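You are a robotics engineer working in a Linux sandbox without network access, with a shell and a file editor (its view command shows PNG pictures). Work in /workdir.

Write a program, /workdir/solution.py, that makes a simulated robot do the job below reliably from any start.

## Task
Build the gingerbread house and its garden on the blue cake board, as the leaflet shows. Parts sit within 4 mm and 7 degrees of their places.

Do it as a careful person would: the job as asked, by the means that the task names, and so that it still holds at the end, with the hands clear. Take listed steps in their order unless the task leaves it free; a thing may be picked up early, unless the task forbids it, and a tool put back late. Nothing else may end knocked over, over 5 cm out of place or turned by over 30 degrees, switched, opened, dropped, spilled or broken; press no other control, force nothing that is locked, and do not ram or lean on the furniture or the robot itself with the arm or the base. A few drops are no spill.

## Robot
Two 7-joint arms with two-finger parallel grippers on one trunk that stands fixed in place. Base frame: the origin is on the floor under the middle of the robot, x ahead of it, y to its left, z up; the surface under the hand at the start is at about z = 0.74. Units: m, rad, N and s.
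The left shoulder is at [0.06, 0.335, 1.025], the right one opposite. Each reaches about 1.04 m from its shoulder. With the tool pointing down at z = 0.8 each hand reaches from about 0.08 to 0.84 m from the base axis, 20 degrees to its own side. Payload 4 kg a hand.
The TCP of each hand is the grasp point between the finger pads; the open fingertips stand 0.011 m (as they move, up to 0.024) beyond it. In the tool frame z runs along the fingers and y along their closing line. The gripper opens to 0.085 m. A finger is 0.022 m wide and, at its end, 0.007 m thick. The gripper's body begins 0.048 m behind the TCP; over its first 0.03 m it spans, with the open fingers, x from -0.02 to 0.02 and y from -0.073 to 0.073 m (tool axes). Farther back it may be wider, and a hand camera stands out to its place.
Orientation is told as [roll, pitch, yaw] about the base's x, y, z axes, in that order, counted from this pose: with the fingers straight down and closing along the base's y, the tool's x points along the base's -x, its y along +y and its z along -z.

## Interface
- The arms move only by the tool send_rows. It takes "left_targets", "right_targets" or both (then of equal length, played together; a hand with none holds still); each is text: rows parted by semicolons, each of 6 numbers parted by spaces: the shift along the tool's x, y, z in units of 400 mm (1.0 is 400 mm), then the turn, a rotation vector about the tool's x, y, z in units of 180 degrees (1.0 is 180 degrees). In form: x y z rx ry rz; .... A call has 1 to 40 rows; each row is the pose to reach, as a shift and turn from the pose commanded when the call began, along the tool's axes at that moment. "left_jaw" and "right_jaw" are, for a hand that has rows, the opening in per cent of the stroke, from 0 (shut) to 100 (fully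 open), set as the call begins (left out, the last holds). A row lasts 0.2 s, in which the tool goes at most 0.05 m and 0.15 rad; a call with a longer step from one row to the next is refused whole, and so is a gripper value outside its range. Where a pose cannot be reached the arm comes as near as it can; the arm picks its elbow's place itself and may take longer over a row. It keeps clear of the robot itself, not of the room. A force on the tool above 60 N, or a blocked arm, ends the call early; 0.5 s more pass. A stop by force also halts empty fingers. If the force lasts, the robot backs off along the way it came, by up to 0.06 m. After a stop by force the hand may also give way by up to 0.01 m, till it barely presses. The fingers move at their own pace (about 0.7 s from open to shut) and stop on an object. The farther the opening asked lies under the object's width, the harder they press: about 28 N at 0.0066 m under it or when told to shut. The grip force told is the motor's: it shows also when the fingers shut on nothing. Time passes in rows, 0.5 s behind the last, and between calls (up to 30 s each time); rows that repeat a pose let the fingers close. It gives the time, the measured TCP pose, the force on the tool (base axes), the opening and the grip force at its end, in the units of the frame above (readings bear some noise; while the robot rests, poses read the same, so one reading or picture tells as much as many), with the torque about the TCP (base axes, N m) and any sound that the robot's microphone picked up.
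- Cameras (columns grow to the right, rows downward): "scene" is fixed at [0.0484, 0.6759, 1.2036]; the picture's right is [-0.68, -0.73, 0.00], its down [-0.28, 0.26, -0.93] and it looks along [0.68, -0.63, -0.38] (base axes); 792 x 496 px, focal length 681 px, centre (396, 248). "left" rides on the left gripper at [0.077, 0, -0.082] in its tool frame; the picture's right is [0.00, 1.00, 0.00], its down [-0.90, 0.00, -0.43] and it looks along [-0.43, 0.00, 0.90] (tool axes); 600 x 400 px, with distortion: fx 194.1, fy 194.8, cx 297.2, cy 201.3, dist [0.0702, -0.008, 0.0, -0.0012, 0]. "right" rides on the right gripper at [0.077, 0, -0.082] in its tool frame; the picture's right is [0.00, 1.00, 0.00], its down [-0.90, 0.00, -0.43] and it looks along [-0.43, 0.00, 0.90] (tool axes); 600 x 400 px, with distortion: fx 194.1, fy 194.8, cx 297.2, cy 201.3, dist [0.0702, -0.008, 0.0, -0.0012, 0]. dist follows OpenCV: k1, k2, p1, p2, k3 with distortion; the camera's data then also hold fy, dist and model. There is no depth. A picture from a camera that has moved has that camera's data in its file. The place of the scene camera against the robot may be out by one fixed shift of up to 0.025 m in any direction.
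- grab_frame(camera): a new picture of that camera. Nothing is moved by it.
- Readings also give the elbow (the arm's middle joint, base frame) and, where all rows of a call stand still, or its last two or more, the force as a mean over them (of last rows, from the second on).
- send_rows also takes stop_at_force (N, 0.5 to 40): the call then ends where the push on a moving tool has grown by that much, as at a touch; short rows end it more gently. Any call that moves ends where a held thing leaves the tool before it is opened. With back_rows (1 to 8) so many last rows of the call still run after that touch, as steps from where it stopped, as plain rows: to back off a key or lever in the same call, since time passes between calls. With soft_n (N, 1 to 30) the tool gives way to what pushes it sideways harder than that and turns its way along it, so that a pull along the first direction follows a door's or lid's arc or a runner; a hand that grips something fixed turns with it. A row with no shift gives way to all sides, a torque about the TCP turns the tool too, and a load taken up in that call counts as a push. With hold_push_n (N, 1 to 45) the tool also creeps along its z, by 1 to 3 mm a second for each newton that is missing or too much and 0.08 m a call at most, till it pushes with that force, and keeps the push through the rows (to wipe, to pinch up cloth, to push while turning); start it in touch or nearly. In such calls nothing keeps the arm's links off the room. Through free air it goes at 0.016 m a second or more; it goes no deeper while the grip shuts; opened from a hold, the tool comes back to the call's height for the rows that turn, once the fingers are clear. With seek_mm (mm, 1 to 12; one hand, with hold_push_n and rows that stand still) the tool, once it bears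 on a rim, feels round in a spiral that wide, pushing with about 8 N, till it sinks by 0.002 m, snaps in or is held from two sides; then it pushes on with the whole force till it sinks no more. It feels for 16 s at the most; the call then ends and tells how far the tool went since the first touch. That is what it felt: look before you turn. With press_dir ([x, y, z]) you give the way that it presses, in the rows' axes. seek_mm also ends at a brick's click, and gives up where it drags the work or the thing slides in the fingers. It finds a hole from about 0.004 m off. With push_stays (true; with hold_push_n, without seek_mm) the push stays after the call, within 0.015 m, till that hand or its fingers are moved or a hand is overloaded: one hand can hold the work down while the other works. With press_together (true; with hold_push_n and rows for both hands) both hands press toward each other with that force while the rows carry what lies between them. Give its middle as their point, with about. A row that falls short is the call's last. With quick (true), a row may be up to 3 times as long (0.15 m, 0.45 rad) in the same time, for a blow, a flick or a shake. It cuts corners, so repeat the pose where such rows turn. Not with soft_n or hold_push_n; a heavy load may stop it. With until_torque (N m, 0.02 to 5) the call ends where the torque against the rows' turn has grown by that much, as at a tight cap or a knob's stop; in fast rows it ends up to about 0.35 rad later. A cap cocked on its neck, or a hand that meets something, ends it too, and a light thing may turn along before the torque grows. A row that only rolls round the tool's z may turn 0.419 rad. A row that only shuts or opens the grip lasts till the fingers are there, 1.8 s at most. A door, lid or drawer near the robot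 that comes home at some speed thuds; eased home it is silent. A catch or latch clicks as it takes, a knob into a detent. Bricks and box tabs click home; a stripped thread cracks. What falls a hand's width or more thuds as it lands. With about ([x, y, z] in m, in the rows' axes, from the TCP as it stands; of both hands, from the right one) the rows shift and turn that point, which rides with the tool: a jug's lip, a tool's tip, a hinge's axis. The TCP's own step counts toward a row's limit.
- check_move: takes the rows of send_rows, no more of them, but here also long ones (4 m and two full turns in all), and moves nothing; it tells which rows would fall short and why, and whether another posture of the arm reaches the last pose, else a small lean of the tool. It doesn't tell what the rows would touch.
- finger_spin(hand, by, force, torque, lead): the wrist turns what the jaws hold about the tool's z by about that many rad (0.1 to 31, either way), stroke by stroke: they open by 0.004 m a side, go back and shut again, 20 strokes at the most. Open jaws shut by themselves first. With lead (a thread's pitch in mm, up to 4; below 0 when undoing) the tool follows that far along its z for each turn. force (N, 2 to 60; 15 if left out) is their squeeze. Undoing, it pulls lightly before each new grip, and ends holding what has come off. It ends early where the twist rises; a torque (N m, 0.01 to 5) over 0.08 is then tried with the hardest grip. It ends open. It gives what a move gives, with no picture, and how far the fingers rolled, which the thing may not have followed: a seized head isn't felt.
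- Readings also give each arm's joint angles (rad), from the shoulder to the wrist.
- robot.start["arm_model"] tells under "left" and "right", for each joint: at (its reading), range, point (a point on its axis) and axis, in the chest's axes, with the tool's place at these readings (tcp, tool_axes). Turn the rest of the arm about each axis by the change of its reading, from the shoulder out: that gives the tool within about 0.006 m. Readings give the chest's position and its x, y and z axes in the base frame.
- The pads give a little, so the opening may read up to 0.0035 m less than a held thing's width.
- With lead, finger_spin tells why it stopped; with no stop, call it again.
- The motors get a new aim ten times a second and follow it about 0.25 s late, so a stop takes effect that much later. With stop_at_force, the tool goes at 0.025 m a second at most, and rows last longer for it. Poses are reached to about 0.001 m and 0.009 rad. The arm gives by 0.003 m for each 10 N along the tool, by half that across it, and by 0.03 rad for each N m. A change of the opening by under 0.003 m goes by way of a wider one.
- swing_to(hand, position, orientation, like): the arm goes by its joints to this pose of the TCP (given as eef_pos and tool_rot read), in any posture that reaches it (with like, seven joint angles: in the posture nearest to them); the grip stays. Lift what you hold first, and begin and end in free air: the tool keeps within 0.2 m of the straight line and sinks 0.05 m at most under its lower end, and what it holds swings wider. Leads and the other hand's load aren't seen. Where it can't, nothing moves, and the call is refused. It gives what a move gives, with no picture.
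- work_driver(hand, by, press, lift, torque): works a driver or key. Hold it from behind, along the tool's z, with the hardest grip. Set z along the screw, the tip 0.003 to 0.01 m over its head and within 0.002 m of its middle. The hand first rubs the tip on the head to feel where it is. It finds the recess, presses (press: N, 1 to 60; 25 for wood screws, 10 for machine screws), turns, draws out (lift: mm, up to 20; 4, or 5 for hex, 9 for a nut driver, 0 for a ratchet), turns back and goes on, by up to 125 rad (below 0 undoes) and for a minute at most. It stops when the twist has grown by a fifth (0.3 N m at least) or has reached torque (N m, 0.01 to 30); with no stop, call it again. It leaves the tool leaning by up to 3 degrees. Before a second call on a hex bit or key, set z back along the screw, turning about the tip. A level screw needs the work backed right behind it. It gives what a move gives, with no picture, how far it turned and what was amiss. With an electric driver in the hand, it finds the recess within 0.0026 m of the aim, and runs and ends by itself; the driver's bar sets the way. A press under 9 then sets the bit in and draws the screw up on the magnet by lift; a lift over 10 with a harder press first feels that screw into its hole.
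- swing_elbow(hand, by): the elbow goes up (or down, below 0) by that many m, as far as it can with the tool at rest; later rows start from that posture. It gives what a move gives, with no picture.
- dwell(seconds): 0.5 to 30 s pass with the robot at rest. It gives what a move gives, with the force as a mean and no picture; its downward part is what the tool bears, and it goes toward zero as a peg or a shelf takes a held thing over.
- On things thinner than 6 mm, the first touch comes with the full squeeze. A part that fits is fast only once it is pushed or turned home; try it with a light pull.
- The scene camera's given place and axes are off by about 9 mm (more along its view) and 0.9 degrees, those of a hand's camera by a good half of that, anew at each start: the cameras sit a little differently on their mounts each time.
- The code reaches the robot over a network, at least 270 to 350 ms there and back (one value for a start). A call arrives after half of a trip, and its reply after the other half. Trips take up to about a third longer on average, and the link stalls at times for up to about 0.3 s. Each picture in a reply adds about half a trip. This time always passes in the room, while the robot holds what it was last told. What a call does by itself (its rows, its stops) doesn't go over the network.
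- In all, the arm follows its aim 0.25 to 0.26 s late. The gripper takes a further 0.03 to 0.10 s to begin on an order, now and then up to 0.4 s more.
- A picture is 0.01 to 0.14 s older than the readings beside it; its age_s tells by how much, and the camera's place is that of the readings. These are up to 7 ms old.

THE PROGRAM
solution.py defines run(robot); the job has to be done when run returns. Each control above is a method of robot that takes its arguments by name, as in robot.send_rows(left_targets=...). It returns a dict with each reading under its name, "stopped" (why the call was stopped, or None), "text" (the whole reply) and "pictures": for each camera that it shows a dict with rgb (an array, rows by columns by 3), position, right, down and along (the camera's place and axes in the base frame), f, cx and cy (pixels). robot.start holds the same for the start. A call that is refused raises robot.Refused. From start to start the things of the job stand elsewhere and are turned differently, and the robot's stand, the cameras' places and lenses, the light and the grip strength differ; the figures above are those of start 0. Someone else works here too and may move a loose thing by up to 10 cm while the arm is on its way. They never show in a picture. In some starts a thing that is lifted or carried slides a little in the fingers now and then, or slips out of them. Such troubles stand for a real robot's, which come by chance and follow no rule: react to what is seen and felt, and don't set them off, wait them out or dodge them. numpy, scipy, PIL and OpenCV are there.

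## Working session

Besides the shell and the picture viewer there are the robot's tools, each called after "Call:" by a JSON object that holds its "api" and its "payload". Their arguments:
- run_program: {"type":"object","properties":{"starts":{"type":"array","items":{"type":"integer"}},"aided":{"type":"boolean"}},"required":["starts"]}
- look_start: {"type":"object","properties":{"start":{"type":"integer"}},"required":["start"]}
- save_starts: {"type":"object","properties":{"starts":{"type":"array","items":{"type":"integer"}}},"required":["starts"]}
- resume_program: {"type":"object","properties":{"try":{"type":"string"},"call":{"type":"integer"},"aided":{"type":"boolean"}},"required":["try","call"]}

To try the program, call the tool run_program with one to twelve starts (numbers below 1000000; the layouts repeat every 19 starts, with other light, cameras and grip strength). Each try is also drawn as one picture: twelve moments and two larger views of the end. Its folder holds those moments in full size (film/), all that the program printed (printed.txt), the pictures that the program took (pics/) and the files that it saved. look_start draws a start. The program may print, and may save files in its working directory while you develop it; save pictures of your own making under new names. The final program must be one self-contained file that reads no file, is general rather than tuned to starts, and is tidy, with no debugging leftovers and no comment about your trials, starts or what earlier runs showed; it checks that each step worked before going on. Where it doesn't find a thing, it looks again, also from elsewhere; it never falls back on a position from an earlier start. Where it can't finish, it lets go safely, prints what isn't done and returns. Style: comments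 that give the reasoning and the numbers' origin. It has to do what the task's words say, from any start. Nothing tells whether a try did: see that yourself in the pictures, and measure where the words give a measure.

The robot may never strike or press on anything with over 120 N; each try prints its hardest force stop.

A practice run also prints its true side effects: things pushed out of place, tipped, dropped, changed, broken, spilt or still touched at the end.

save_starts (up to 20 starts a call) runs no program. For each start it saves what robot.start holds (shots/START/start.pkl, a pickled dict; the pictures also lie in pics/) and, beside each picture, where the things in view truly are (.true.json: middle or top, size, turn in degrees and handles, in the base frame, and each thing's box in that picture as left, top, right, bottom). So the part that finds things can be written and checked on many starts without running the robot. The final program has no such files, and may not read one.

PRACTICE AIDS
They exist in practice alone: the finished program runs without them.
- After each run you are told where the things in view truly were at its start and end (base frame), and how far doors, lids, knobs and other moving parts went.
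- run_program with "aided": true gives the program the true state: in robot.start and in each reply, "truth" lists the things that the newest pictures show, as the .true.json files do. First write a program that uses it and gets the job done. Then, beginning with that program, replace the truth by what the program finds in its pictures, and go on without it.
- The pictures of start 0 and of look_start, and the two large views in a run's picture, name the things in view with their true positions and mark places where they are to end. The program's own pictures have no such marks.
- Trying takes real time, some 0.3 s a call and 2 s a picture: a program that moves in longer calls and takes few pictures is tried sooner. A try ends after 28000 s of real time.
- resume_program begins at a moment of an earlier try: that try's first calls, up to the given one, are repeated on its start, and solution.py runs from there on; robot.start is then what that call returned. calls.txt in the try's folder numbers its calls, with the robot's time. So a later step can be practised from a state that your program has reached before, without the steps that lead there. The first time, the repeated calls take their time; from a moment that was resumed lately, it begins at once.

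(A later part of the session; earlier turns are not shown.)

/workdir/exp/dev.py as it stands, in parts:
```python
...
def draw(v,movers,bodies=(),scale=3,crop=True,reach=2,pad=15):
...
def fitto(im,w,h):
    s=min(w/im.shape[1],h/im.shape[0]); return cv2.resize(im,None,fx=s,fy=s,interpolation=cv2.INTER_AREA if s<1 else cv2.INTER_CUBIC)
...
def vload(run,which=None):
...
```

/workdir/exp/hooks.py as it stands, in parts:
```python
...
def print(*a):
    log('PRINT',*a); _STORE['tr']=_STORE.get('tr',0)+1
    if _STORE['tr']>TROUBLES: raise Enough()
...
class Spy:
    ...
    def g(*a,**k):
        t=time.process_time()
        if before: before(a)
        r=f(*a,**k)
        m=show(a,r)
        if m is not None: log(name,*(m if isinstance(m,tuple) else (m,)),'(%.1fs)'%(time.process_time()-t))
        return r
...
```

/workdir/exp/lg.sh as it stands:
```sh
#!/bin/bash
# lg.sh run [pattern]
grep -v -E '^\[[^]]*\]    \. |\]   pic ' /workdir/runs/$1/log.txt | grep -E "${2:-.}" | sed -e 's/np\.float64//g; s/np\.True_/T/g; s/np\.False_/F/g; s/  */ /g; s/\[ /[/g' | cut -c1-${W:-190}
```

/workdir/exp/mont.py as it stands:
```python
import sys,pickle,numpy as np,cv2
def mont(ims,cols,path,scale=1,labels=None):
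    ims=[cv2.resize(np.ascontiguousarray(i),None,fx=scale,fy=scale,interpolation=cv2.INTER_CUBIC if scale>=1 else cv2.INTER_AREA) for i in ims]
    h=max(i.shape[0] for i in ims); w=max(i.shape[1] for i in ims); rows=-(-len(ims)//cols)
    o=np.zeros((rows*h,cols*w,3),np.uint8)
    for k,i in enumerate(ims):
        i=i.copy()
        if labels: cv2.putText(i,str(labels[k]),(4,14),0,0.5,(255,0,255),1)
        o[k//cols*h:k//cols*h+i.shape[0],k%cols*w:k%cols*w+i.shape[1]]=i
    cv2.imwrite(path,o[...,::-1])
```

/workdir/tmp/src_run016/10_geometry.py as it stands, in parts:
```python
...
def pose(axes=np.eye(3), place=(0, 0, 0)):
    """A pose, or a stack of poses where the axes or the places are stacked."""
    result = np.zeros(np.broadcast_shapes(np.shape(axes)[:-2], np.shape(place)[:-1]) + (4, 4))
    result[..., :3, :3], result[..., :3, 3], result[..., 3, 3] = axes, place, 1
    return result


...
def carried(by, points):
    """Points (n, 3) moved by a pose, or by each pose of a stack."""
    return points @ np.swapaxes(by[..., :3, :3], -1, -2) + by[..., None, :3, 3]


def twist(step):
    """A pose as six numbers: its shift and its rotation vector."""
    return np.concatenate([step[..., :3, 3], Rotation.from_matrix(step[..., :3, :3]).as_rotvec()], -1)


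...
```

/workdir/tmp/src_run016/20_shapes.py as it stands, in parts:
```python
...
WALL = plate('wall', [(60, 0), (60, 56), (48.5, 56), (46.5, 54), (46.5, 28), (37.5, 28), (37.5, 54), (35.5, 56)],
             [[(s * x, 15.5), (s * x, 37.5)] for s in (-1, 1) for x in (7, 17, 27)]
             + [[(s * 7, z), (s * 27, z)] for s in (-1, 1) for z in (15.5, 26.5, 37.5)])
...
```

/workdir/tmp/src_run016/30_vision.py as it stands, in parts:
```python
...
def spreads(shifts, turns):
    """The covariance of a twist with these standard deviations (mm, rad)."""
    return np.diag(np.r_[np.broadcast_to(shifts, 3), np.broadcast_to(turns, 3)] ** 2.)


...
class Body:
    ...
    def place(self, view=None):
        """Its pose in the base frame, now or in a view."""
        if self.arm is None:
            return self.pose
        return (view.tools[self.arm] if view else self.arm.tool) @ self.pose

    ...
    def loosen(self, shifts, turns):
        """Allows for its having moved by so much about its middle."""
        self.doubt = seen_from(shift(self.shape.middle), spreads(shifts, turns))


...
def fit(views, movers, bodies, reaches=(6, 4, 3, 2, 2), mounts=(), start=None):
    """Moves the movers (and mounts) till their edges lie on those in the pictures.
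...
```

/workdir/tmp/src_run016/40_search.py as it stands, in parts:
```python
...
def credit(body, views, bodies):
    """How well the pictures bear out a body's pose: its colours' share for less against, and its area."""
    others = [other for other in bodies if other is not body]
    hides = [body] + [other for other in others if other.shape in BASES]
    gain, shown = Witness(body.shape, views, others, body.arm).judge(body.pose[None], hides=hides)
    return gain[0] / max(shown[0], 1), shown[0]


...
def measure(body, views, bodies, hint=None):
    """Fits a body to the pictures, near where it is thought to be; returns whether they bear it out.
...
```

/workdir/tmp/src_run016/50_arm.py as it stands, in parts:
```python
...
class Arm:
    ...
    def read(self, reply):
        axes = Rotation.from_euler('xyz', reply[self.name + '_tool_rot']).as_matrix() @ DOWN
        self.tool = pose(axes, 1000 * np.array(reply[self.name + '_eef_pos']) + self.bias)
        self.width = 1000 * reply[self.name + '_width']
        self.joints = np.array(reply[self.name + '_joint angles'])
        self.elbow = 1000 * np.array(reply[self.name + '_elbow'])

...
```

```bash
cd /workdir; for s in 9 12 15 35 18 19 22 24; do echo "== $s"; W=170 bash exp/lg.sh 016_start$s 'PRINT|END|Traceback|draw_board|hemmer'; done
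```

```text
== 9
[307 r1031 c146 s472] PRINT Trouble: the roof panel has slipped in the left hand.
[816 r2302 c262 s1243] PRINT Trouble: the lollipop does not sit.
[919 r2565 c302 s1407] PRINT Trouble: the lollipop does not sit.
[1014 r2814 c348 s1575] PRINT Trouble: the lollipop does not sit.
[1171 r3236 c422 s1852] PRINT Trouble: the lollipop does not sit.
[1281 r3581 c470 s2034] PRINT Trouble: the lollipop does not sit.
[1540 r4280 c575 s2458] PRINT All parts sit in their places.
[1540 r4280 c575 s2458] END; open [] memory MB 373
== 12
[933 r2671 c325 s1444] PRINT Trouble: the lollipop did not go home.
[1177 r3339 c418 s1842] PRINT All parts sit in their places.
[1177 r3339 c418 s1842] END; open [] memory MB 390
== 15
[816 r2322 c255 s1254] PRINT Trouble: the lollipop does not sit.
[971 r2709 c319 s1515] PRINT Trouble: the lollipop does not sit.
[1285 r3505 c425 s2033] PRINT All parts sit in their places.
[1285 r3505 c425 s2033] END; open [] memory MB 372
== 35
[864 r2403 c284 s1344] PRINT Trouble: the lollipop does not sit.
[1199 r3212 c392 s1895] PRINT All parts sit in their places.
[1199 r3212 c392 s1895] END; open [] memory MB 361
== 18
[852 r2370 c286 s1287] PRINT Trouble: the lollipop does not sit.
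[1187 r3152 c401 s1834] PRINT All parts sit in their places.
[1187 r3152 c401 s1834] END; open [] memory MB 380
== 19
[333 r1079 c140 s528] PRINT Trouble: the roof panel is not where the hand was to take it.
[675 r1905 c205 s1055] PRINT Trouble: the pointed tree half has slipped in the left hand.
[920 r2553 c290 s1476] PRINT Trouble: the lollipop does not sit.
[1238 r3367 c397 s2016] PRINT All parts sit in their places.
[1238 r3367 c397 s2016] END; open [] memory MB 373
== 22
[491 r1463 c187 s724] PRINT Trouble: the forked tree half did not go home.
[706 r2012 c249 s1053] PRINT Trouble: the left arm has no free way.
[709 r2065 c277 s1053] PRINT Trouble: the left arm has no free way.
[712 r2134 c306 s1053] PRINT Trouble: the left arm has no free way.
[715 r2188 c336 s1053] PRINT Trouble: the left arm has no free way.
[907 r2760 c437 s1486] PRINT Trouble: the left arm has no free way.
[1120 r3244 c501 s1821] PRINT All parts sit in their places.
[1120 r3244 c501 s1821] END; open [] memory MB 387
== 24
[214 r735 c110 s323] PRINT Trouble: the wall did not go home.
[273 r899 c125 s414] PRINT Trouble: the window gable did not go home.
[291 r968 c132 s446] PRINT Trouble: the window gable did not go home.
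[315 r1040 c136 s482] PRINT Trouble: the window gable did not go home.
[338 r1116 c142 s519] PRINT Trouble: the window gable did not go home.
[354 r1173 c148 s549] PRINT Trouble: the window gable did not go home.
[370 r1229 c152 s577] PRINT Trouble: the window gable did not go home.
[391 r1298 c159 s612] PRINT Trouble: the window gable did not go home.
[410 r1356 c164 s644] PRINT Trouble: the window gable did not go home.
[473 r1503 c175 s741] PRINT Trouble: the window gable did not go home.
[497 r1573 c181 s782] PRINT Trouble: the window gable did not go home.
[517 r1633 c185 s814] PRINT Trouble: the window gable did not go home.
[533 r1681 c188 s842] PRINT Trouble: the window gable did not go home.
[556 r1740 c194 s878] PRINT Trouble: the window gable did not go home.
[576 r1801 c199 s911] PRINT Trouble: the window gable did not go home.
[601 r1861 c203 s949] Traceback (most recent call last):
[601 r1861 c203 s949] END; open ['window gable', 'door gable', 'roof panel', 'roof panel', 'chimney', 'forked tree half', 'forked tree half', 'pointed tree half', 'pointe
```

View /workdir/runs/016_start24/film.png

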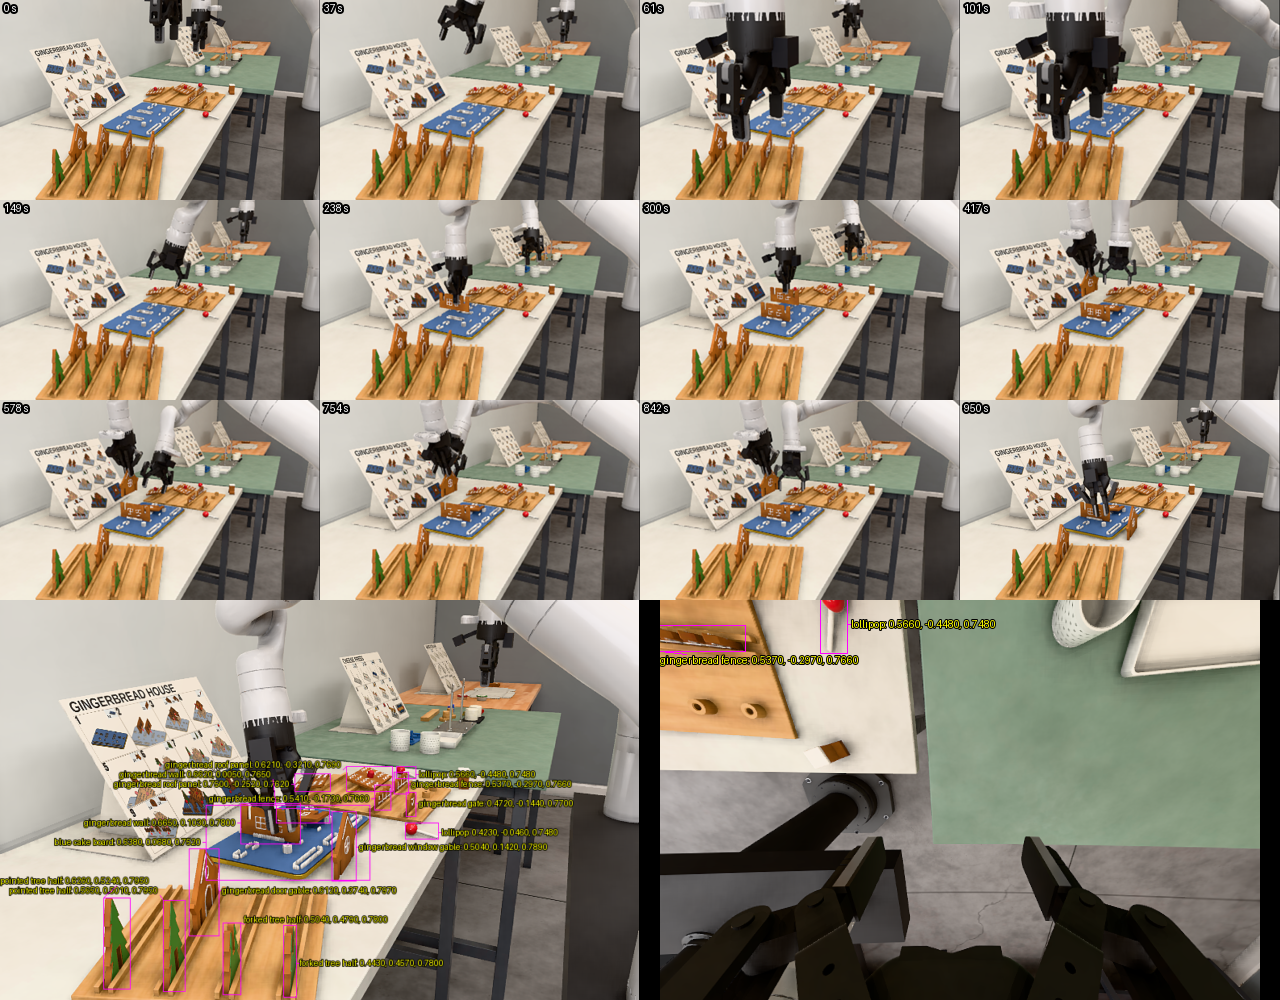

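```bash
cd /workdir && cat exp/rng.sh; W=210 bash exp/lg.sh 016_start24 | awk -F'[[ ]' '$2>=150 && $2<=320' | cut -c1-215
```

```text
#!/bin/bash
# rng.sh run from to [exclude]
awk -F'[][ ]' -v a=$2 -v b=$3 '$2>=a && $2<=b' /workdir/runs/$1/log.txt | sed -e 's/np\.float64//g; s/  */ /g; s/ q \[[^]]*\]//; s/ r[0-9]* c[0-9]* / /; s/\[ /[/g; s/send_rows //; s/stop_at_force/saf/; s/; the commanded pose is now the measured one//' | grep -v -E "swing_elbow|${4:-XXXX}" | cut -c1-${W:-200}
[161 r619 c100 s243] measure wall True [24, 25] moved [-3. -0.4 1.3 -0.7 -0.1 -0. ] blur 0.59 fit 246 0.88 credit 0.82 6057 (0.6s)
[161 r620 c101 s243] follow cake board True [24, 25] moved [0.3 -0.3 -0.1 0. -0. -0. ] [825. 0.79] (0.2s)
[169 r637 c101 s254] follow cake board True [26, 27] moved [0.1 -0.1 -0.1 -0. -0. 0. ] [740. 0.73] (0.2s)
[169 r637 c102 s254] measure wall True [26, 27] moved [-0.3 -0.1 -0.5 0.1 -0. -0. ] blur 0.66 fit 146 0.82 credit 0.69 3448 (0.5s)
[169 r637 c102 s254] RELEASE wall 0.29 [-0.9 -0.2 0.7 -0.4 -0.2 -0.4]
[173 r645 c102 s259] follow cake board True [28, 29] moved [-0.2 0.2 -0.1 0. -0. 0. ] [840. 0.79] (0.2s)
[173 r648 c103 s259] measure wall True [28, 29] moved [0.7 0.2 -1.2 -0.3 0.1 0.1] blur 0.72 fit 292 0.89 credit 0.88 5705 (0.3s)
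[173 r648 c103 s259] put SITS wall 0.14 [-0.1 -0. -0.5 -0.7 -0. -0.3] (5.0s)
[173 r650 c104 s259] choose wall 0.3 left (0.5s)
[173 r650 c104 s259] TAKE left wall w7.0 at [-10. 0. 65.] z [0. -0. -1.] y [-0. -1. 0.] lean 1 wider ((0.0),) [550. 352. 775.]
[180 r661 c105 s269] measure wall True [31] moved [-0.7 -0.3 0.1 -0.5 0.2 0.5] blur 1.57 fit 103 0.80 credit 1.00 1227 (0.1s)
[188 r670 c105 s281] take got 6.7 (1.3s)
[189 r672 c105 s283] PUT left wall [36. 25. 0.]
[203 r704 c107 s304] measure wall True [32, 33] moved [1.4 -0.1 1.1 0.4 -0.2 -0.1] blur 0.64 fit 299 0.89 credit 0.83 5182 (0.6s)
[203 r705 c108 s304] follow cake board True [32, 33] moved [0. 0.1 0.4 -0. -0.1 0.1] [775. 0.75] (0.1s)
[209 r718 c108 s312] follow cake board True [34, 35] moved [0. -0.2 -0.1 -0. -0.1 0. ] [655. 0.8] (0.2s)
[209 r718 c109 s312] measure wall True [34, 35] moved [-0.3 0.1 -0.1 0.1 0.4 0.1] blur 0.76 fit 251 0.87 credit 0.93 4293 (0.5s)
[213 r730 c110 s319] measure wall True [34, 35, 36] moved [-0.5 0. -0.3 -0.2 0.4 0. ] blur 0.58 fit 408 0.88 credit 0.92 6486 (0.5s)
[214 r735 c110 s323] PRINT Trouble: the wall did not go home.
[215 r737 c110 s324] PUT left wall [36. 25. 0.]
[221 r750 c111 s331] measure wall True [37, 38] moved [-0.1 0.2 -0.2 0.4 0.1 0. ] blur 0.60 fit 303 0.92 credit 0.89 6443 (0.8s)
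[221 r752 c112 s331] follow cake board True [37, 38] moved [0.1 0.2 -0.1 -0. 0. -0. ] [740. 0.74] (0.2s)
[229 r770 c113 s342] follow cake board True [39, 40] moved [-0.1 -0.2 -0. 0. -0. -0. ] [595. 0.77] (0.3s)
[229 r771 c114 s342] measure wall True [39, 40] moved [0. 0.1 0.1 -0.1 -0.2 0. ] blur 0.77 fit 241 0.85 credit 0.94 4616 (0.7s)
[229 r771 c114 s342] RELEASE wall 0.14 [0.5 0.2 -0.3 -0. -0.1 -0.2]
[233 r780 c114 s348] follow cake board True [41, 42] moved [0.2 0.3 -0. -0. 0. -0. ] [797. 0.73] (0.3s)
[233 r782 c116 s348] measure wall True [41, 42] moved [0. -0.3 -0.2 0.1 0.3 0.1] blur 0.71 fit 321 0.87 credit 0.91 5573 (0.4s)
[233 r782 c116 s348] put SITS wall 0.19 [0.5 -0.1 -0.5 0.1 0.2 -0.1] (6.1s)
[233 r785 c119 s348] choose window gable 1.0 left (0.1s)
[233 r785 c119 s348] TAKE left window gable w7.0 at [-3. 0. 87.] z [0.26 -0. -0.97] y [0. 1. 0.] lean 15 wider ((0.0),) [673. 397. 797.]
[242 r804 c120 s364] measure window gable True [44] moved [0.3 0.8 -0.3 0.3 0. 0.6] blur 1.48 fit 108 0.95 credit 0.87 1010 (0.1s)
[248 r814 c120 s373] take got 7.1 (1.4s)
[249 r819 c120 s375] PUT left window gable [0. 67. 0.]
[257 r842 c121 s385] measure window gable True [45, 46] moved [-0.5 0. 1. -0.3 -0.4 -0.2] blur 0.66 fit 242 0.76 credit 0.79 4367 (0.6s)
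[262 r855 c122 s392] measure window gable True [45, 46, 47] moved [-0.5 0.1 1. -0.2 -0.4 -0.2] blur 0.56 fit 339 0.80 credit 0.81 7144 (0.5s)
[262 r857 c123 s392] follow cake board True [45, 46, 47] moved [-0. -0.1 -0. 0. 0.1 -0.1] [1262. 0.8] (0.2s)
[269 r883 c124 s405] follow cake board True [48, 49] moved [-0.3 0.1 -0.4 0. 0. -0.1] [710. 0.75] (0.2s)
[269 r884 c124 s405] measure window gable True [48, 49] moved [0.8 0.2 -0.2 0.2 -1. 0.2] blur 1.17 fit 94 0.81 credit 0.94 2207 (0.5s)
[272 r893 c125 s409] measure window gable True [48, 49, 50] moved [0.3 0.5 -0.5 0.2 -0.7 -0. ] blur 0.59 fit 255 0.81 credit 0.89 5945 (0.6s)
[273 r899 c125 s414] PRINT Trouble: the window gable did not go home.
[274 r900 c125 s415] PUT left window gable [0. 67. 0.]
[278 r912 c127 s417] measure window gable True [51, 52] moved [0. -0.3 0.1 -0.3 0.1 0.1] blur 0.65 fit 182 0.75 credit 0.75 3068 (0.8s)
[278 r913 c128 s417] follow cake board True [51, 52] moved [-0.1 0.1 0.2 0. -0. -0. ] [755. 0.79] (0.1s)
[285 r938 c128 s432] follow cake board True [53, 54] moved [0.1 -0.1 -0.2 0. -0. 0.1] [627. 0.75] (0.2s)
[285 r938 c129 s432] measure window gable True [53, 54] moved [0.7 -0. 0.3 0.1 -0.5 -0.2] blur 0.89 fit 190 0.64 credit 0.90 3879 (0.6s)
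[290 r957 c131 s439] measure window gable True [53, 54, 55] moved [0.6 -0.3 0.7 -0.4 -0.3 -0.2] blur 0.60 fit 362 0.25 credit 0.87 5590 (2.1s)
[291 r968 c132 s446] PRINT Trouble: the window gable did not go home.
[292 r969 c132 s447] PUT left window gable [0. 67. 0.]
[301 r989 c133 s456] measure window gable True [56, 57] moved [-1. 0.7 -0.7 0.2 0.8 0.5] blur 0.61 fit 262 0.79 credit 0.75 1883 (0.7s)
[301 r990 c134 s456] follow cake board True [56, 57] moved [-0.1 -0.1 -0.1 0. -0. 0. ] [782. 0.79] (0.1s)
[308 r1014 c134 s468] follow cake board True [58, 59] moved [-0. 0. -0.1 -0. -0. -0. ] [717. 0.78] (0.2s)
[308 r1014 c135 s468] measure window gable True [58, 59] moved [0. -1. 0.8 -1.2 -0.7 -0.4] blur 0.80 fit 214 0.78 credit 0.81 4703 (0.6s)
[314 r1032 c136 s477] measure window gable True [58, 59, 60] moved [0.5 -0.7 -0.1 -1. -0.2 -0.3] blur 0.63 fit 329 0.80 credit 0.83 6803 (0.6s)
[315 r1040 c136 s482] PRINT Trouble: the window gable did not go home.
[316 r1042 c136 s483] PUT left window gable [0. 67. 0.]
[320 r1051 c137 s485] measure window gable True [61, 62] moved [0.4 -0.1 -0.2 0.3 -0.1 0.1] blur 0.65 fit 182 0.68 credit 0.78 2887 (0.7s)
```

```bash
cd /workdir && W=230 bash exp/rng.sh 016_start24 203 230 'pic|measure|follow' | grep -v 'right [0-9]'; echo; W=230 bash exp/rng.sh 016_start24 262 274 'pic|measure|follow'| grep -v 'right [0-9]'; cat exp/raw.py | head -20
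```

```text
[204 s308] . left 1 [653.3 31.6 853.6] F [0.3, -0.2, -0.4] w 0.0067 
[205 s310] . left 7 {'saf': 7} [655.3 31.6 826.3] F [-0.1, 0.3, 0.4] w 0.0067 
[206 s311] . left 2 {'saf': 7} [654. 30.1 822.4] F [-1.6, -0.3, 0.7] w 0.0067 
[207 s312] . left 5 {'saf': 4} [654.2 30.5 821.6] F [0.4, 0.4, -1.0] w 0.0067 row 3 (left hand): the force on the tool changed by as much as was asked; the commanded pose now lies on the row's line, as far along as the tool got 
[214 s323] . left 8 [652.9 30.5 852.9] F [0.0, 0.3, -0.7] w 0.0067 
[214 s323] PRINT Trouble: the wall did not go home.
[215 s324] . left 1 {'left_jaw': 0.0} [653.1 30.6 853.3] F [0.2, 0.1, -0.6] w 0.0067 
[215 s324] PUT left wall [36. 25. 0.]
[217 s326] . left 5 [652. 32.1 854.2] F [0.4, -0.5, 0.2] w 0.0067 
[222 s334] . left 1 [652. 32.1 854.1] F [-0.3, 0.7, 0.1] w 0.0067 
[223 s336] . left 1 [652.1 32.2 854.9] F [-0.4, -0.3, -1.4] w 0.0067 
[224 s336] . left 1 [652.9 31.9 854.7] F [-0.8, 0.5, -0.4] w 0.0067 
[225 s339] . left 7 {'saf': 7} [653.3 32.8 825.7] F [0.0, 0.2, -0.4] w 0.0067 
[226 s340] . left 2 {'saf': 7} [653.4 32.4 821.7] F [0.0, 0.2, -0.2] w 0.0067 
[227 s342] . left 5 {'saf': 4} [653.2 31.6 817.8] F [0.5, 0.6, 0.3] w 0.0067 row 5 (left hand): the force on the tool changed by as much as was asked; the commanded pose now lies on the row's line, as far along as the tool got 
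[229 s342] RELEASE wall 0.14 [0.5 0.2 -0.3 -0. -0.1 -0.2]
[230 s346] . left 1 {'left_jaw': 23.53} [653.3 31.6 817.8] F [0.2, -0.2, 0.0] w 0.0199 

[263 s396] . left 1 [706.1 65.7 920.9] F [-0.5, 0.7, -0.5] w 0.0073 
[264 s397] . left 1 [704.5 66.4 921.6] F [-0.4, 0.1, -0.1] w 0.0073 
[265 s398] . left 1 [704.4 66.6 921.2] F [0.1, -0.2, -1.5] w 0.0073 
[266 s400] . left 7 {'saf': 7} [705.1 69. 895.2] F [0.3, 0.6, -0.7] w 0.0073 
[267 s405] . left 22 {'saf': 7} [704.6 67.2 866.4] F [0.7, 0.1, -0.7] w 0.0067 row 17 (left hand): the force on the tool changed by as much as was asked; the commanded pose now lies on the row's line, as far along as the tool got 
[273 s414] . left 14 [705.8 67.5 921.4] F [0.7, -0.6, -0.3] w 0.0072 
[273 s414] PRINT Trouble: the window gable did not go home.
[274 s415] . left 1 {'left_jaw': 0.0} [705.7 67.5 920.9] F [0.1, 1.0, -0.3] w 0.0072 
[274 s415] PUT left window gable [0. 67. 0.]
"""raw.py run:n[:x,y,z[:size]] ... : raw pictures, cropped round a point"""
exec(open('exp/dev.py').read())
ims=[]
for a in sys.argv[1:]:
    p=a.split(':'); A,V=vload(p[0],[int(p[1])]); v=V[int(p[1])]; im=v.rgb
    if len(p)>2:
        q=carried(inv(v.camera),np.array([eval(p[2])],float)); u=v.pixels(q)[0][0]; r=int(float(p[3]) if len(p)>3 else 70)*194/norm(q)*1.2; r=int(r)
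        x,y=u.astype(int); im=im[max(y-r,0):y+r,max(x-r,0):x+r]
    ims.append(fitto(im,int(os.environ.get('S',400)),400))
mont(ims,3,'tmp/o.png',labels=[a.split(':')[1] for a in sys.argv[1:]])
```

```bash
cd /workdir && export OMP_NUM_THREADS=1 OPENBLAS_NUM_THREADS=1; R=016_start24; S=420 python exp/raw.py $R:48:705,67,800:70 $R:49:705,67,800:70 $R:50:705,67,800:70 $R:53:705,67,800:70 $R:55:705,67,800:70 $R:60:705,67,800:70; W=230 bash exp/rng.sh 016_start24 274 602 'pic|measure|follow' | grep -E "saf.*force on the tool|PRINT|RELEASE|TAKE|PUT|RECOUNT|aside|search" | cut -c1-110
```

```text
[274 s415] PUT left window gable [0. 67. 0.]
[283 s432] . left 22 {'saf': 7} [705.7 65.7 851.4] F [0.1, -0.8, 1.5] w 0.0072 row 22 (left hand): the force o
[291 s446] PRINT Trouble: the window gable did not go home.
[292 s447] PUT left window gable [0. 67. 0.]
[306 s468] . left 22 {'saf': 7} [705.4 68. 866.1] F [-0.1, -0.3, -1.0] w 0.0072 row 16 (left hand): the force 
[315 s482] PRINT Trouble: the window gable did not go home.
[316 s483] PUT left window gable [0. 67. 0.]
[330 s506] . left 22 {'saf': 7} [706.1 67.3 850.9] F [0.5, -0.8, 0.5] w 0.0072 row 22 (left hand): the force o
[338 s519] PRINT Trouble: the window gable did not go home.
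[339 s520] PUT left window gable [0. 67. 0.]
[348 s537] . left 22 {'saf': 7} [706. 66.7 851.1] F [-0.2, 0.4, 1.8] w 0.0072 row 22 (left hand): the force on
[354 s549] PRINT Trouble: the window gable did not go home.
[355 s550] PUT left window gable [0. 67. 0.]
[364 s566] . left 22 {'saf': 7} [704.5 66.2 851.8] F [1.0, 0.3, 1.3] w 0.0072 row 22 (left hand): the force on
[370 s577] PRINT Trouble: the window gable did not go home.
[371 s578] PUT left window gable [0. 67. 0.]
[385 s602] . left 22 {'saf': 7} [706.1 66.3 851.1] F [2.3, -0.6, 1.0] w 0.0072 row 22 (left hand): the force o
[391 s612] PRINT Trouble: the window gable did not go home.
[392 s613] PUT left window gable [0. 67. 0.]
[404 s634] . left 22 {'saf': 7} [705.6 66.4 851.1] F [0.7, -0.1, 1.3] w 0.0072 row 22 (left hand): the force o
[410 s644] PRINT Trouble: the window gable did not go home.
[411 s645] aside window gable [407.4 294.4 740.4] z[0. 0. 1.] x[-0.5 0.87 -0. ] (0.4s)
[411 s645] PUT left window gable [-218.84 -238.53 -11.31]
[423 s664] . left 22 {'saf': 4} [409.2 293.2 827.2] F [0.6, -0.5, 0.7] w 0.0072 row 6 (left hand): the force o
[423 s664] RELEASE window gable 93.92 [218.9 305.1 -10.9 0.1 -0.2 31.6]
[427 s668] TAKE left window gable w7.0 at [-16. 0. 87.] z [0.26 -0. -0.97] y [0. 1. 0.] lean 15 wider ((0.0),)
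[443 s690] PUT left window gable [0. 67. 0.]
[465 s728] . left 22 {'saf': 7} [705.5 82.5 872.5] F [-0.2, 1.0, 0.6] w 0.0069 row 15 (left hand): the force o
[473 s741] PRINT Trouble: the window gable did not go home.
[474 s742] PUT left window gable [0. 67. 0.]
[491 s772] . left 22 {'saf': 7} [705.8 84.2 857.5] F [0.3, -0.6, 0.5] w 0.0069 row 22 (left hand): the force o
[497 s782] PRINT Trouble: the window gable did not go home.
[498 s783] PUT left window gable [0. 67. 0.]
[509 s801] . left 22 {'saf': 7} [707.2 83.7 856.6] F [1.2, -0.2, 0.8] w 0.0069 row 22 (left hand): the force o
[517 s814] PRINT Trouble: the window gable did not go home.
[518 s815] PUT left window gable [0. 67. 0.]
[525 s829] . left 22 {'saf': 7} [707. 84.8 856.5] F [-0.1, 0.0, 1.6] w 0.0069 row 22 (left hand): the force on
[533 s842] PRINT Trouble: the window gable did not go home.
[534 s843] PUT left window gable [0. 67. 0.]
[550 s868] . left 22 {'saf': 7} [706.4 83. 857. ] F [0.8, -0.4, 1.7] w 0.0069 row 22 (left hand): the force on
[556 s878] PRINT Trouble: the window gable did not go home.
[557 s879] PUT left window gable [0. 67. 0.]
[568 s898] . left 22 {'saf': 7} [706.4 83.6 856.7] F [0.4, 0.2, 1.5] w 0.0069 row 22 (left hand): the force on
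[576 s911] PRINT Trouble: the window gable did not go home.
[576 s911] aside window gable [503. 142.1 740.4] z[0. -0. 1.] x[-0.11 0.99 0. ] (0.3s)
[576 s911] PUT left window gable [-69.5 -138.21 -12.27]
[594 s939] . left 22 {'saf': 4} [506.1 124.2 836.1] F [0.5, -0.4, -0.8] w 0.0069 row 5 (left hand): the force 
[594 s939] RELEASE window gable 54.10 [69.9 204.4 -9.5 -0.3 -0.4 8.3]
```

View /workdir/tmp/o.png

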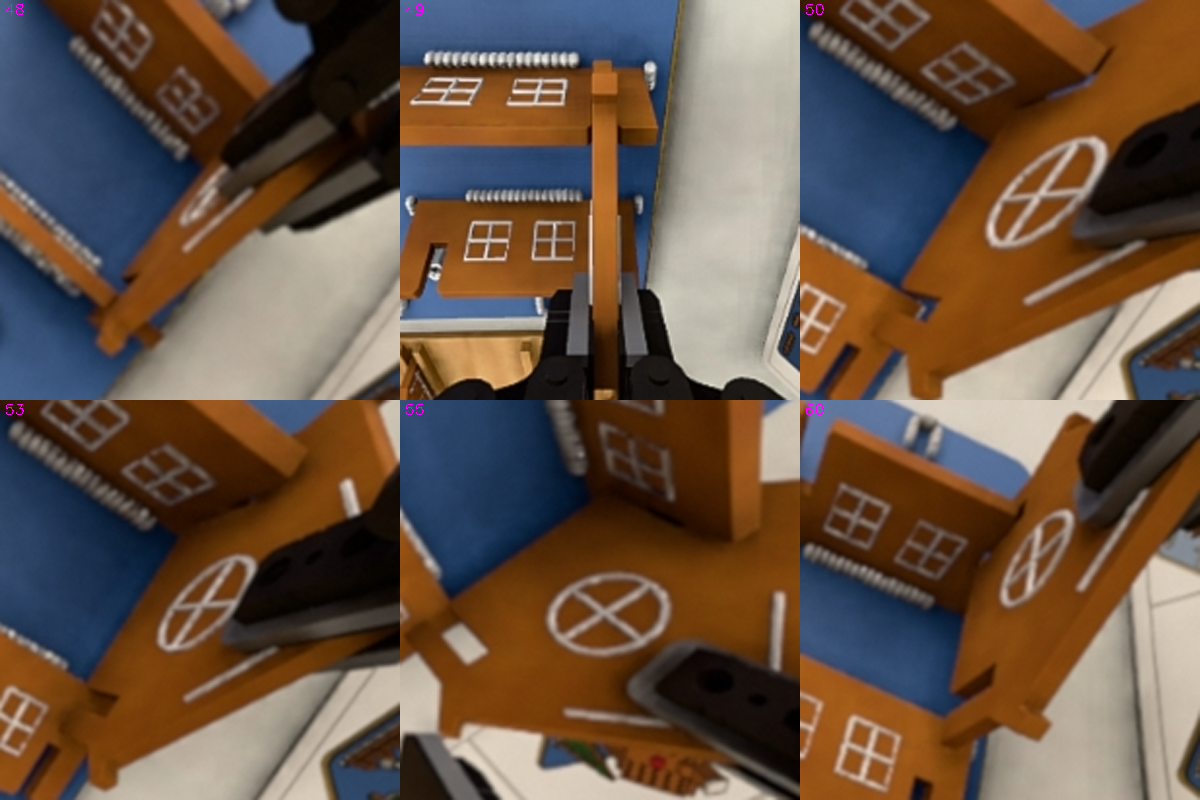

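```bash
cd /workdir && cat exp/dev.py; W=200 bash exp/rng.sh 016_start24 594 602 | tail -22; W=200 bash exp/lg.sh 016_start24 'calibrate'
```

```text
"""offline helpers: loads src/*.py into this namespace"""
import glob,pickle,sys,time,os
for f in sorted(glob.glob('/workdir/src/*.py')): exec(compile(open(f).read(),f,'exec'))
sys.path.insert(0,'/workdir/exp')
from mont import mont
np.set_printoptions(suppress=True,linewidth=200,precision=2)
class FakeArm:
    def __init__(s,name,lens): s.name=name; s.lens=lens; s.whites=[]; s.mount=Body(None,MOUNT,spreads((6,6,9),.012)); s.side=1 if name=='left' else -1
def tool_of(l,h): return pose(Rotation.from_euler('xyz',l[h+'_tool_rot']).as_matrix()@np.diag([-1,1,-1]),np.array(l[h+'_eef_pos'])*1000)
def load(run,usecam=1):
    L=pickle.load(open(f'/workdir/runs/{run}/log.pkl','rb'))
    A={h:FakeArm(h,L['start']['pictures'][h]) for h in('left','right')}
    V=[]
    for l in L['log']:
        if l['cam']=='scene': continue
        p=l['reply']['pictures'][l['cam']]; tools={A[h]:tool_of(l['last'],h) for h in A}
        c=pose(np.array([p['right'],p['down'],p['along']]).T,np.array(p['position'])*1000)@inv(MOUNT)
        if usecam==1: tools[A[l['cam']]]=c
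        if usecam==2: tools[A[l['cam']]][:3,:3]=c[:3,:3]
        v=View(A[l['cam']],tools,{A[h]:l['last'][h+'_width']*1000 for h in A},p['rgb']); v.arm.whites.append(white_of(v.rgb)); v.tag=l['tag']; v.given=c; V.append(v)
    return A,V,L['start']['truth']
def draw(v,movers,bodies=(),scale=3,crop=True,reach=2,pad=15):
    im=cv2.resize(v.rgb,None,fx=scale,fy=scale,interpolation=cv2.INTER_CUBIC); allp=[]
    for b in movers:
        P,O,K=v.outline(b,list({*bodies,*movers}))
        if not len(P): continue
        px,w,_,_=v.slopes(b,P,O); off,cl=v.offsets(px,w,K,reach); allp.append(px)
        for p,o,c,wi in zip(px,off,cl,w):
            q=tuple(np.round((p+.5)*scale-.5).astype(int).tolist())
            cv2.circle(im,q,1,(0,255,0) if c>.3 and abs(o)<1 else (0,255,255) if c>.3 else (255,0,255),-1)
    if crop and allp:
        a=np.vstack(allp); lo=np.maximum(a.min(0)-pad,0).astype(int)*scale; hi=(a.max(0)+pad).astype(int)*scale; im=im[lo[1]:hi[1],lo[0]:hi[0]]
    return im
def fitto(im,w,h):
    s=min(w/im.shape[1],h/im.shape[0]); return cv2.resize(im,None,fx=s,fy=s,interpolation=cv2.INTER_AREA if s<1 else cv2.INTER_CUBIC)
def ortho(v,at,ur,vr,res,step=10):
    U,W=np.meshgrid(np.arange(*ur,res),np.arange(vr[1],vr[0],-res))
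    uv=v.pixels(carried(inv(v.camera)@at,np.stack([U,W,0*U],-1)))[0].astype(np.float32)
    im=cv2.remap(v.rgb,uv[...,0],uv[...,1],cv2.INTER_CUBIC)
    for a in range(-(-ur[0]//step)*step,ur[1],step):
        x=round((a-ur[0])/res)
        if a%(2*step)==0: cv2.putText(im,str(a),(x-10,10),0,.35,(0,0,255),1)
        for b in range(-(-vr[0]//step)*step,vr[1],step):
            y=round((vr[1]-b)/res); cv2.circle(im,(x,y),1,(255,0,255) if (a%50 or b%50) else (0,255,0),-1)
    for b in range(-(-vr[0]//(2*step))*2*step,vr[1],2*step): cv2.putText(im,str(b),(0,round((vr[1]-b)/res)+4),0,.35,(0,0,255),1)
    return im
def tpose(t): return shift(np.array(t['centre'])*1000)@spin(t['yaw'])
def cal(run):
    A,V,T=load(run); bp,M=pickle.load(open('/workdir/tmp/cal.pkl','rb'))[run,1]
    for h in A: A[h].mount.pose=M[h]
    return A,V,T,Body(BOARD,bp)
def resid(v,b,bodies=(),reach=2):
    P,O,K=v.outline(b,list({*bodies,b}))
    if not len(P): return np.zeros((0,9))
    px,w,J,_=v.slopes(b,P,O); off,cl=v.offsets(px,w,K,reach); sc=norm(J[:,:3],axis=1)
    return np.c_[P,O,K,off/sc,sc][(cl>.3)&(np.abs(off)<1.6)]
SH={'gingerbread wall':WALL,'gingerbread door gable':DOOR,'gingerbread window gable':WINDOW,'forked tree half':FORKED,'pointed tree half':POINTED,'gingerbread fence':FENCE,'gingerbread gate':GATE}
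def plates(T): return [Body(SH[t['name']],tpose(t)@shift((0,0,-SH[t['name']].box[1,2]/2)),spreads(3,.03)) for t in T if t['name'] in SH]
def racks(T):
    w=sorted([t for t in T if t['name']=='gingerbread wall'],key=lambda t:t['centre'][0])[0]; g=[t for t in T if 'gate' in t['name']][0]
    return [Body(RACK,tpose(w)@shift((0,0,-28))),Body(TRAY,tpose(g)@shift((0,0,-22.5)))]
NAMED={s.name:s for s in PARTS+[BOARD,RACK,TRAY]}
class FakeRobot:
    def __init__(s,lens):
        s.start={'pictures':lens,'chest position':[0,0,1.025]}
        for h,sd in(('left',1),('right',-1)):
            s.start.update({h+'_tool_rot':[0,0,0],h+'_eef_pos':[.4,.47*sd,1.],h+'_width':.085,h+'_joint angles':[0]*7,h+'_elbow':[0,0,0]})
def bodies_of(snap,A):
    out=[]
    for name,at,arm,box in snap:
        if name=='leaflet': b=leaflet(at,box[1,1])
        elif name in NAMED: b=Body(NAMED[name],at,spreads(3,.03))
        else: continue
        b.arm=A.get(arm); out.append(b)
    return out
def vload(run,which=None):
    d=glob.glob(f'/workdir/runs/{run}')[0]; R=FakeRobot(pickle.load(open(d+'/lens.pkl','rb')))
    A={h:Arm(R,h) for h in('left','right')}; A['left'].other=A['right']; A['right'].other=A['left']
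    F=sorted(glob.glob(d+'/v[0-9]*.pkl')); V={}
    last=pickle.load(open(F[-1],'rb')); mounts=pickle.load(open(d+'/end.pkl','rb'))['mounts'] if os.path.exists(d+'/end.pkl') else last['mounts']
    for h in A: A[h].mount.pose=mounts[h]
    for f in F:
        n=int(os.path.basename(f)[1:-4])
        if which is not None and n not in which: continue
        p=pickle.load(open(f,'rb')); v=View(A[p['arm']],{A[h]:t for h,t in p['tools'].items()},{A[h]:w for h,w in p['widths'].items()},p['rgb'])
        v.arm.whites.append(p['white']); v.n=n; v.truth=p['truth']; v.bodies=bodies_of(p['bodies'],A); V[n]=v
    return A,V
def wload(run,A,name='end.pkl'):
    p=pickle.load(open(f'/workdir/runs/{run}/{name}','rb')); return bodies_of(p['bodies'] if isinstance(p,dict) else p,A)
[594 s939] . left 22 {'saf': 4} [506.1 124.2 836.1] F [0.5, -0.4, -0.8] w 0.0069 row 5 (left hand): the force on the tool changed by as much as was asked; the commanded pose now lies on the row's line
[594 s939] RELEASE window gable 54.10 [69.9 204.4 -9.5 -0.3 -0.4 8.3]
[595 s940] . left 1 {'left_jaw': 23.53} [505.5 125. 835.8] F [-0.3, -0.4, 0.2] w 0.0199 
[596 s943] . left 8 [505.2 112.2 879.2] F [-0.4, 0.7, -0.7] w 0.0199 
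[597 s943] pic 126 right
[598 s943] pic 127 left
[598 s943] follow cake board True [126, 127] moved [0.2 -1.6 -0.1 0. 0. -0. ] [309. 0.9] (0.2s)
[598 s943] audit [126, 127] [('wall', -0.19, 712)]
[598 s943] measure window gable True [126, 127] moved [0.5 -1. -0.7 -0.3 -1.5 -1. ] blur 2.09 fit 113 0.89 credit 0.66 888 (0.4s)
[600 s949] . left 8 [579.6 217.4 842.9] F [-0.4, 0.7, 0.2] w 0.0199 
[601 s949] pic 128 left
[601 s949] measure window gable True [126, 127, 128] moved [-0.1 1.2 -2.3 0.3 2. 0.9] blur 0.63 fit 330 0.90 credit 0.44 7845 (0.8s)
[601 s949] Traceback (most recent call last):
[601 s949] SEATS [('wall', 0.25), ('wall', 0.27)]
[601 s949] END; open ['window gable', 'door gable', 'roof panel', 'roof panel', 'chimney', 'forked tree half', 'forked tree half', 'pointed tree half', 'pointed tree half', 'lollipop', 'lollipop', 'fe
[130 r199 c10 s170] calibrate True [638.3 68. 752.9] z[-0. -0. 1.] x[-0.03 -1. -0. ] [array([-1.9 , -0.93, 0.17, -4.28, 1.86, 3.27]), array([1.84, 0.8 , -4.47, -2.75, 3.96, -1.5 ])] (3.4s)
```

```bash
cd /workdir && tail -22 runs/016_start24/log.txt | head -20 | cut -c1-160; cat > tmp/a.py <<'EOF'
exec(open('exp/dev.py').read())
R='016_start24'
A,V=vload(R,list(range(41,128)))
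def rel(bd,b,place):
    e=inv(bd.pose@place@b.shape.alike)@b.place(V[ns[0]]); e=e[np.argmin(norm(twist(e)[:,3:],axis=1))]
    return (bd.pose@place, e)
for ns in ([45,46,47],[48,49,50],[53,54,55],[58,59,60],[63,64,65]):
    vs=[V[n] for n in ns]; B=V[ns[-1]].bodies; bd=B[0]; g=[b for b in B if b.arm][0]
    walls=[b for b in B if b.shape is WALL]
    g.doubt=spreads(3,.05); bd.loosen((3,3,.4),(.001,.001,.02))
    for w in walls: w.loosen(2,.05)
    r=fit(vs,[bd,g]+walls,B,(4,3,2,2,2))
    print(ns,np.round(r,2).tolist())
    for b in [g]+walls:
        m=inv(bd.pose)@b.place(vs[0]); P=carried(m,np.array([[-36,0,0],[36,0,0],[0,0,56.]]) if b is g else np.array([[-42,0,0],[42,0,0],[-42,0,56.],[42,0,56.]]))
        print('  ',b.shape.name,P.round(1).tolist())
EOF
export OMP_NUM_THREADS=1 OPENBLAS_NUM_THREADS=1; python tmp/a.py
```

```text
[598 r1848 c200 s943] follow cake board True [126, 127] moved [ 0.2 -1.6 -0.1  0.   0.  -0. ] [309.    0.9] (0.2s)
[598 r1850 c201 s943] audit [126, 127] [('wall', -0.19, 712)]
[598 r1851 c202 s943] measure window gable True [126, 127] moved [ 0.5 -1.  -0.7 -0.3 -1.5 -1. ] blur 2.09 fit 113 0.89 credit 0.66 888 (0.4s)
[600 r1857 c202 s949]    . send_rows left 8  [579.6 217.4 842.9] q [ 0.13  0.93 -0.29  1.14  0.31  1.38  0.92] F [-0.4, 0.7, 0.2] w 0.0199  
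[601 r1859 c202 s949]   pic 128 left
[601 r1861 c203 s949] measure window gable True [126, 127, 128] moved [-0.1  1.2 -2.3  0.3  2.   0.9] blur 0.63 fit 330 0.90 credit 0.44 7845 (0.8s)
[601 r1861 c203 s949] Traceback (most recent call last):
  File "solution.py", line 2430, in run
    j.build(); j.finish()
               ~~~~~~~~^^
  File "solution.py", line 2305, in finish
    self.put(arm, self.aside(arm.held), exact=False)
    ~~~~~~~~^^^^^^^^^^^^^^^^^^^^^^^^^^^^^^^^^^^^^^^^
  File "solution.py", line 2394, in g
    m=show(a,r)
  File "solution.py", line 2419, in <lambda>
    wrap(Job,'put',lambda a,r:None if a[1].held or not a[3] else ('SITS',_STORE['put'][0].shape.name,_err(a[0],*_STORE['put'])),lambda a:log('PUT',a[1].name,a[1
                                                       ~^^^
IndexError: tuple index out of range

[45, 46, 47] [[1238.0, 0.82], [336.0, 0.75], [496.0, 0.91], [418.0, 0.9]]
   window gable [[-33.3, 68.7, 83.8], [38.7, 68.8, 84.7], [2.0, 68.9, 140.3]]
   wall [[-35.3, 66.5, 0.1], [-35.6, -17.5, 0.4], [-35.0, 66.7, 56.1], [-35.2, -17.3, 56.4]]
   wall [[36.9, -16.2, 0.2], [36.8, 67.8, 0.6], [36.6, -16.5, 56.2], [36.5, 67.5, 56.6]]
[48, 49, 50] [[1020.0, 0.73], [269.0, 0.72], [452.0, 0.8], [292.0, 0.3]]
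   window gable [[-34.9, 66.4, 27.3], [37.1, 66.6, 28.9], [-0.1, 66.3, 84.1]]
   wall [[-35.6, 67.4, 1.1], [-35.6, -16.6, 0.8], [-35.4, 67.3, 57.1], [-35.4, -16.7, 56.8]]
   wall [[33.2, -15.0, -3.3], [33.9, 69.0, -3.8], [38.4, -14.8, 52.5], [39.1, 69.2, 52.0]]
[53, 54, 55] [[933.0, 0.74], [352.0, 0.61], [444.0, 0.71], [365.0, 0.2]]
   window gable [[-34.4, 67.8, 13.1], [37.6, 67.1, 13.7], [1.2, 67.6, 69.4]]
   wall [[-35.3, 67.7, 0.8], [-35.6, -16.3, 0.6], [-35.1, 67.6, 56.8], [-35.4, -16.4, 56.6]]
   wall [[31.1, -16.0, -2.1], [33.9, 67.6, 5.1], [38.6, -21.1, 53.2], [41.4, 62.6, 60.4]]
[58, 59, 60] [[1160.0, 0.75], [352.0, 0.69], [399.0, 0.86], [452.0, 0.16]]
   window gable [[-36.9, 66.8, 27.0], [35.1, 66.7, 26.3], [-0.4, 67.4, 82.7]]
   wall [[-35.3, 67.4, 0.7], [-35.7, -16.6, 0.7], [-35.2, 67.4, 56.7], [-35.6, -16.6, 56.7]]
   wall [[36.1, -14.9, -3.9], [33.8, 68.5, 6.1], [40.4, -21.4, 51.6], [38.0, 62.0, 61.5]]
[63, 64, 65] [[1026.0, 0.73], [351.0, 0.74], [553.0, 0.84], [404.0, 0.09]]
   window gable [[-36.0, 66.0, 83.4], [36.0, 65.7, 83.9], [-0.4, 65.7, 139.6]]
   wall [[-35.6, 67.6, 0.6], [-35.4, -16.4, 1.0], [-35.5, 67.9, 56.6], [-35.3, -16.1, 57.0]]
   wall [[37.3, -15.3, 3.8], [36.7, 68.6, -0.2], [38.5, -12.6, 59.7], [37.9, 71.3, 55.7]]
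```

```bash
cd /workdir && cat > tmp/a.py <<'EOF'
exec(open('exp/dev.py').read())
R='016_start24'
A,V=vload(R,list(range(41,128)))
ims=[]
for n in (46,49,52,54,57,62):
    v=V[n]; B=v.bodies; walls=[b for b in B if b.shape is WALL]
    ims.append(fitto(draw(v,walls,B,3),430,420))
mont(ims,3,'tmp/o.png',labels=['46','49','52','54','57','62'])
for ns in ([45,46,47],[48,49,50],[51,52],[53,54,55],[56,57],[58,59,60],[61,62],[63,64,65]):
    vs=[V[n] for n in ns]; B=V[ns[-1]].bodies; bd=B[0]
    b=[b for b in B if b.shape is WALL][1]; b.loosen(5,.12)
    r=measure(b,vs,B)
    m=inv(bd.pose)@b.pose; print(ns,r,'%.2f'%credit(b,vs,B)[0],np.round(fit(vs,[b],B,(2,))[0],2),carried(m,np.array([[-60,0,0],[60,0,0],[-60,0,56.],[60,0,56.]])).round(1).tolist())
EOF
export OMP_NUM_THREADS=1 OPENBLAS_NUM_THREADS=1; python tmp/a.py
```

```text
[45, 46, 47] True 0.84 [417.    0.9] [[36.4, -34.5, -0.8], [36.6, 85.5, 0.0], [36.1, -34.9, 55.2], [36.4, 85.1, 56.0]]
[48, 49, 50] True 0.79 [343.     0.66] [[33.5, -33.8, 1.6], [34.2, 86.1, 2.6], [46.5, -34.4, 56.1], [47.2, 85.6, 57.1]]
[51, 52] False 0.41 [280.     0.07] [[36.0, -34.5, -0.2], [36.4, 85.5, -0.6], [36.0, -34.3, 55.8], [36.4, 85.7, 55.4]]
[53, 54, 55] False 0.46 [312.     0.05] [[36.0, -34.6, -0.3], [36.4, 85.4, -0.7], [36.1, -34.4, 55.7], [36.4, 85.6, 55.3]]
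[56, 57] False 0.54 [300.     0.11] [[36.0, -34.6, -0.3], [36.4, 85.4, -0.7], [36.1, -34.4, 55.7], [36.4, 85.6, 55.3]]
[58, 59, 60] False 0.23 [453.     0.09] [[36.0, -34.6, -0.3], [36.3, 85.4, -0.7], [36.0, -34.4, 55.7], [36.4, 85.6, 55.3]]
[61, 62] False -0.05 [406.     0.05] [[36.0, -34.6, -0.3], [36.3, 85.4, -0.7], [36.0, -34.4, 55.7], [36.4, 85.6, 55.3]]
[63, 64, 65] False 0.28 [387.     0.07] [[36.0, -34.5, -0.4], [36.4, 85.4, -0.9], [36.0, -34.3, 55.6], [36.4, 85.7, 55.1]]
```

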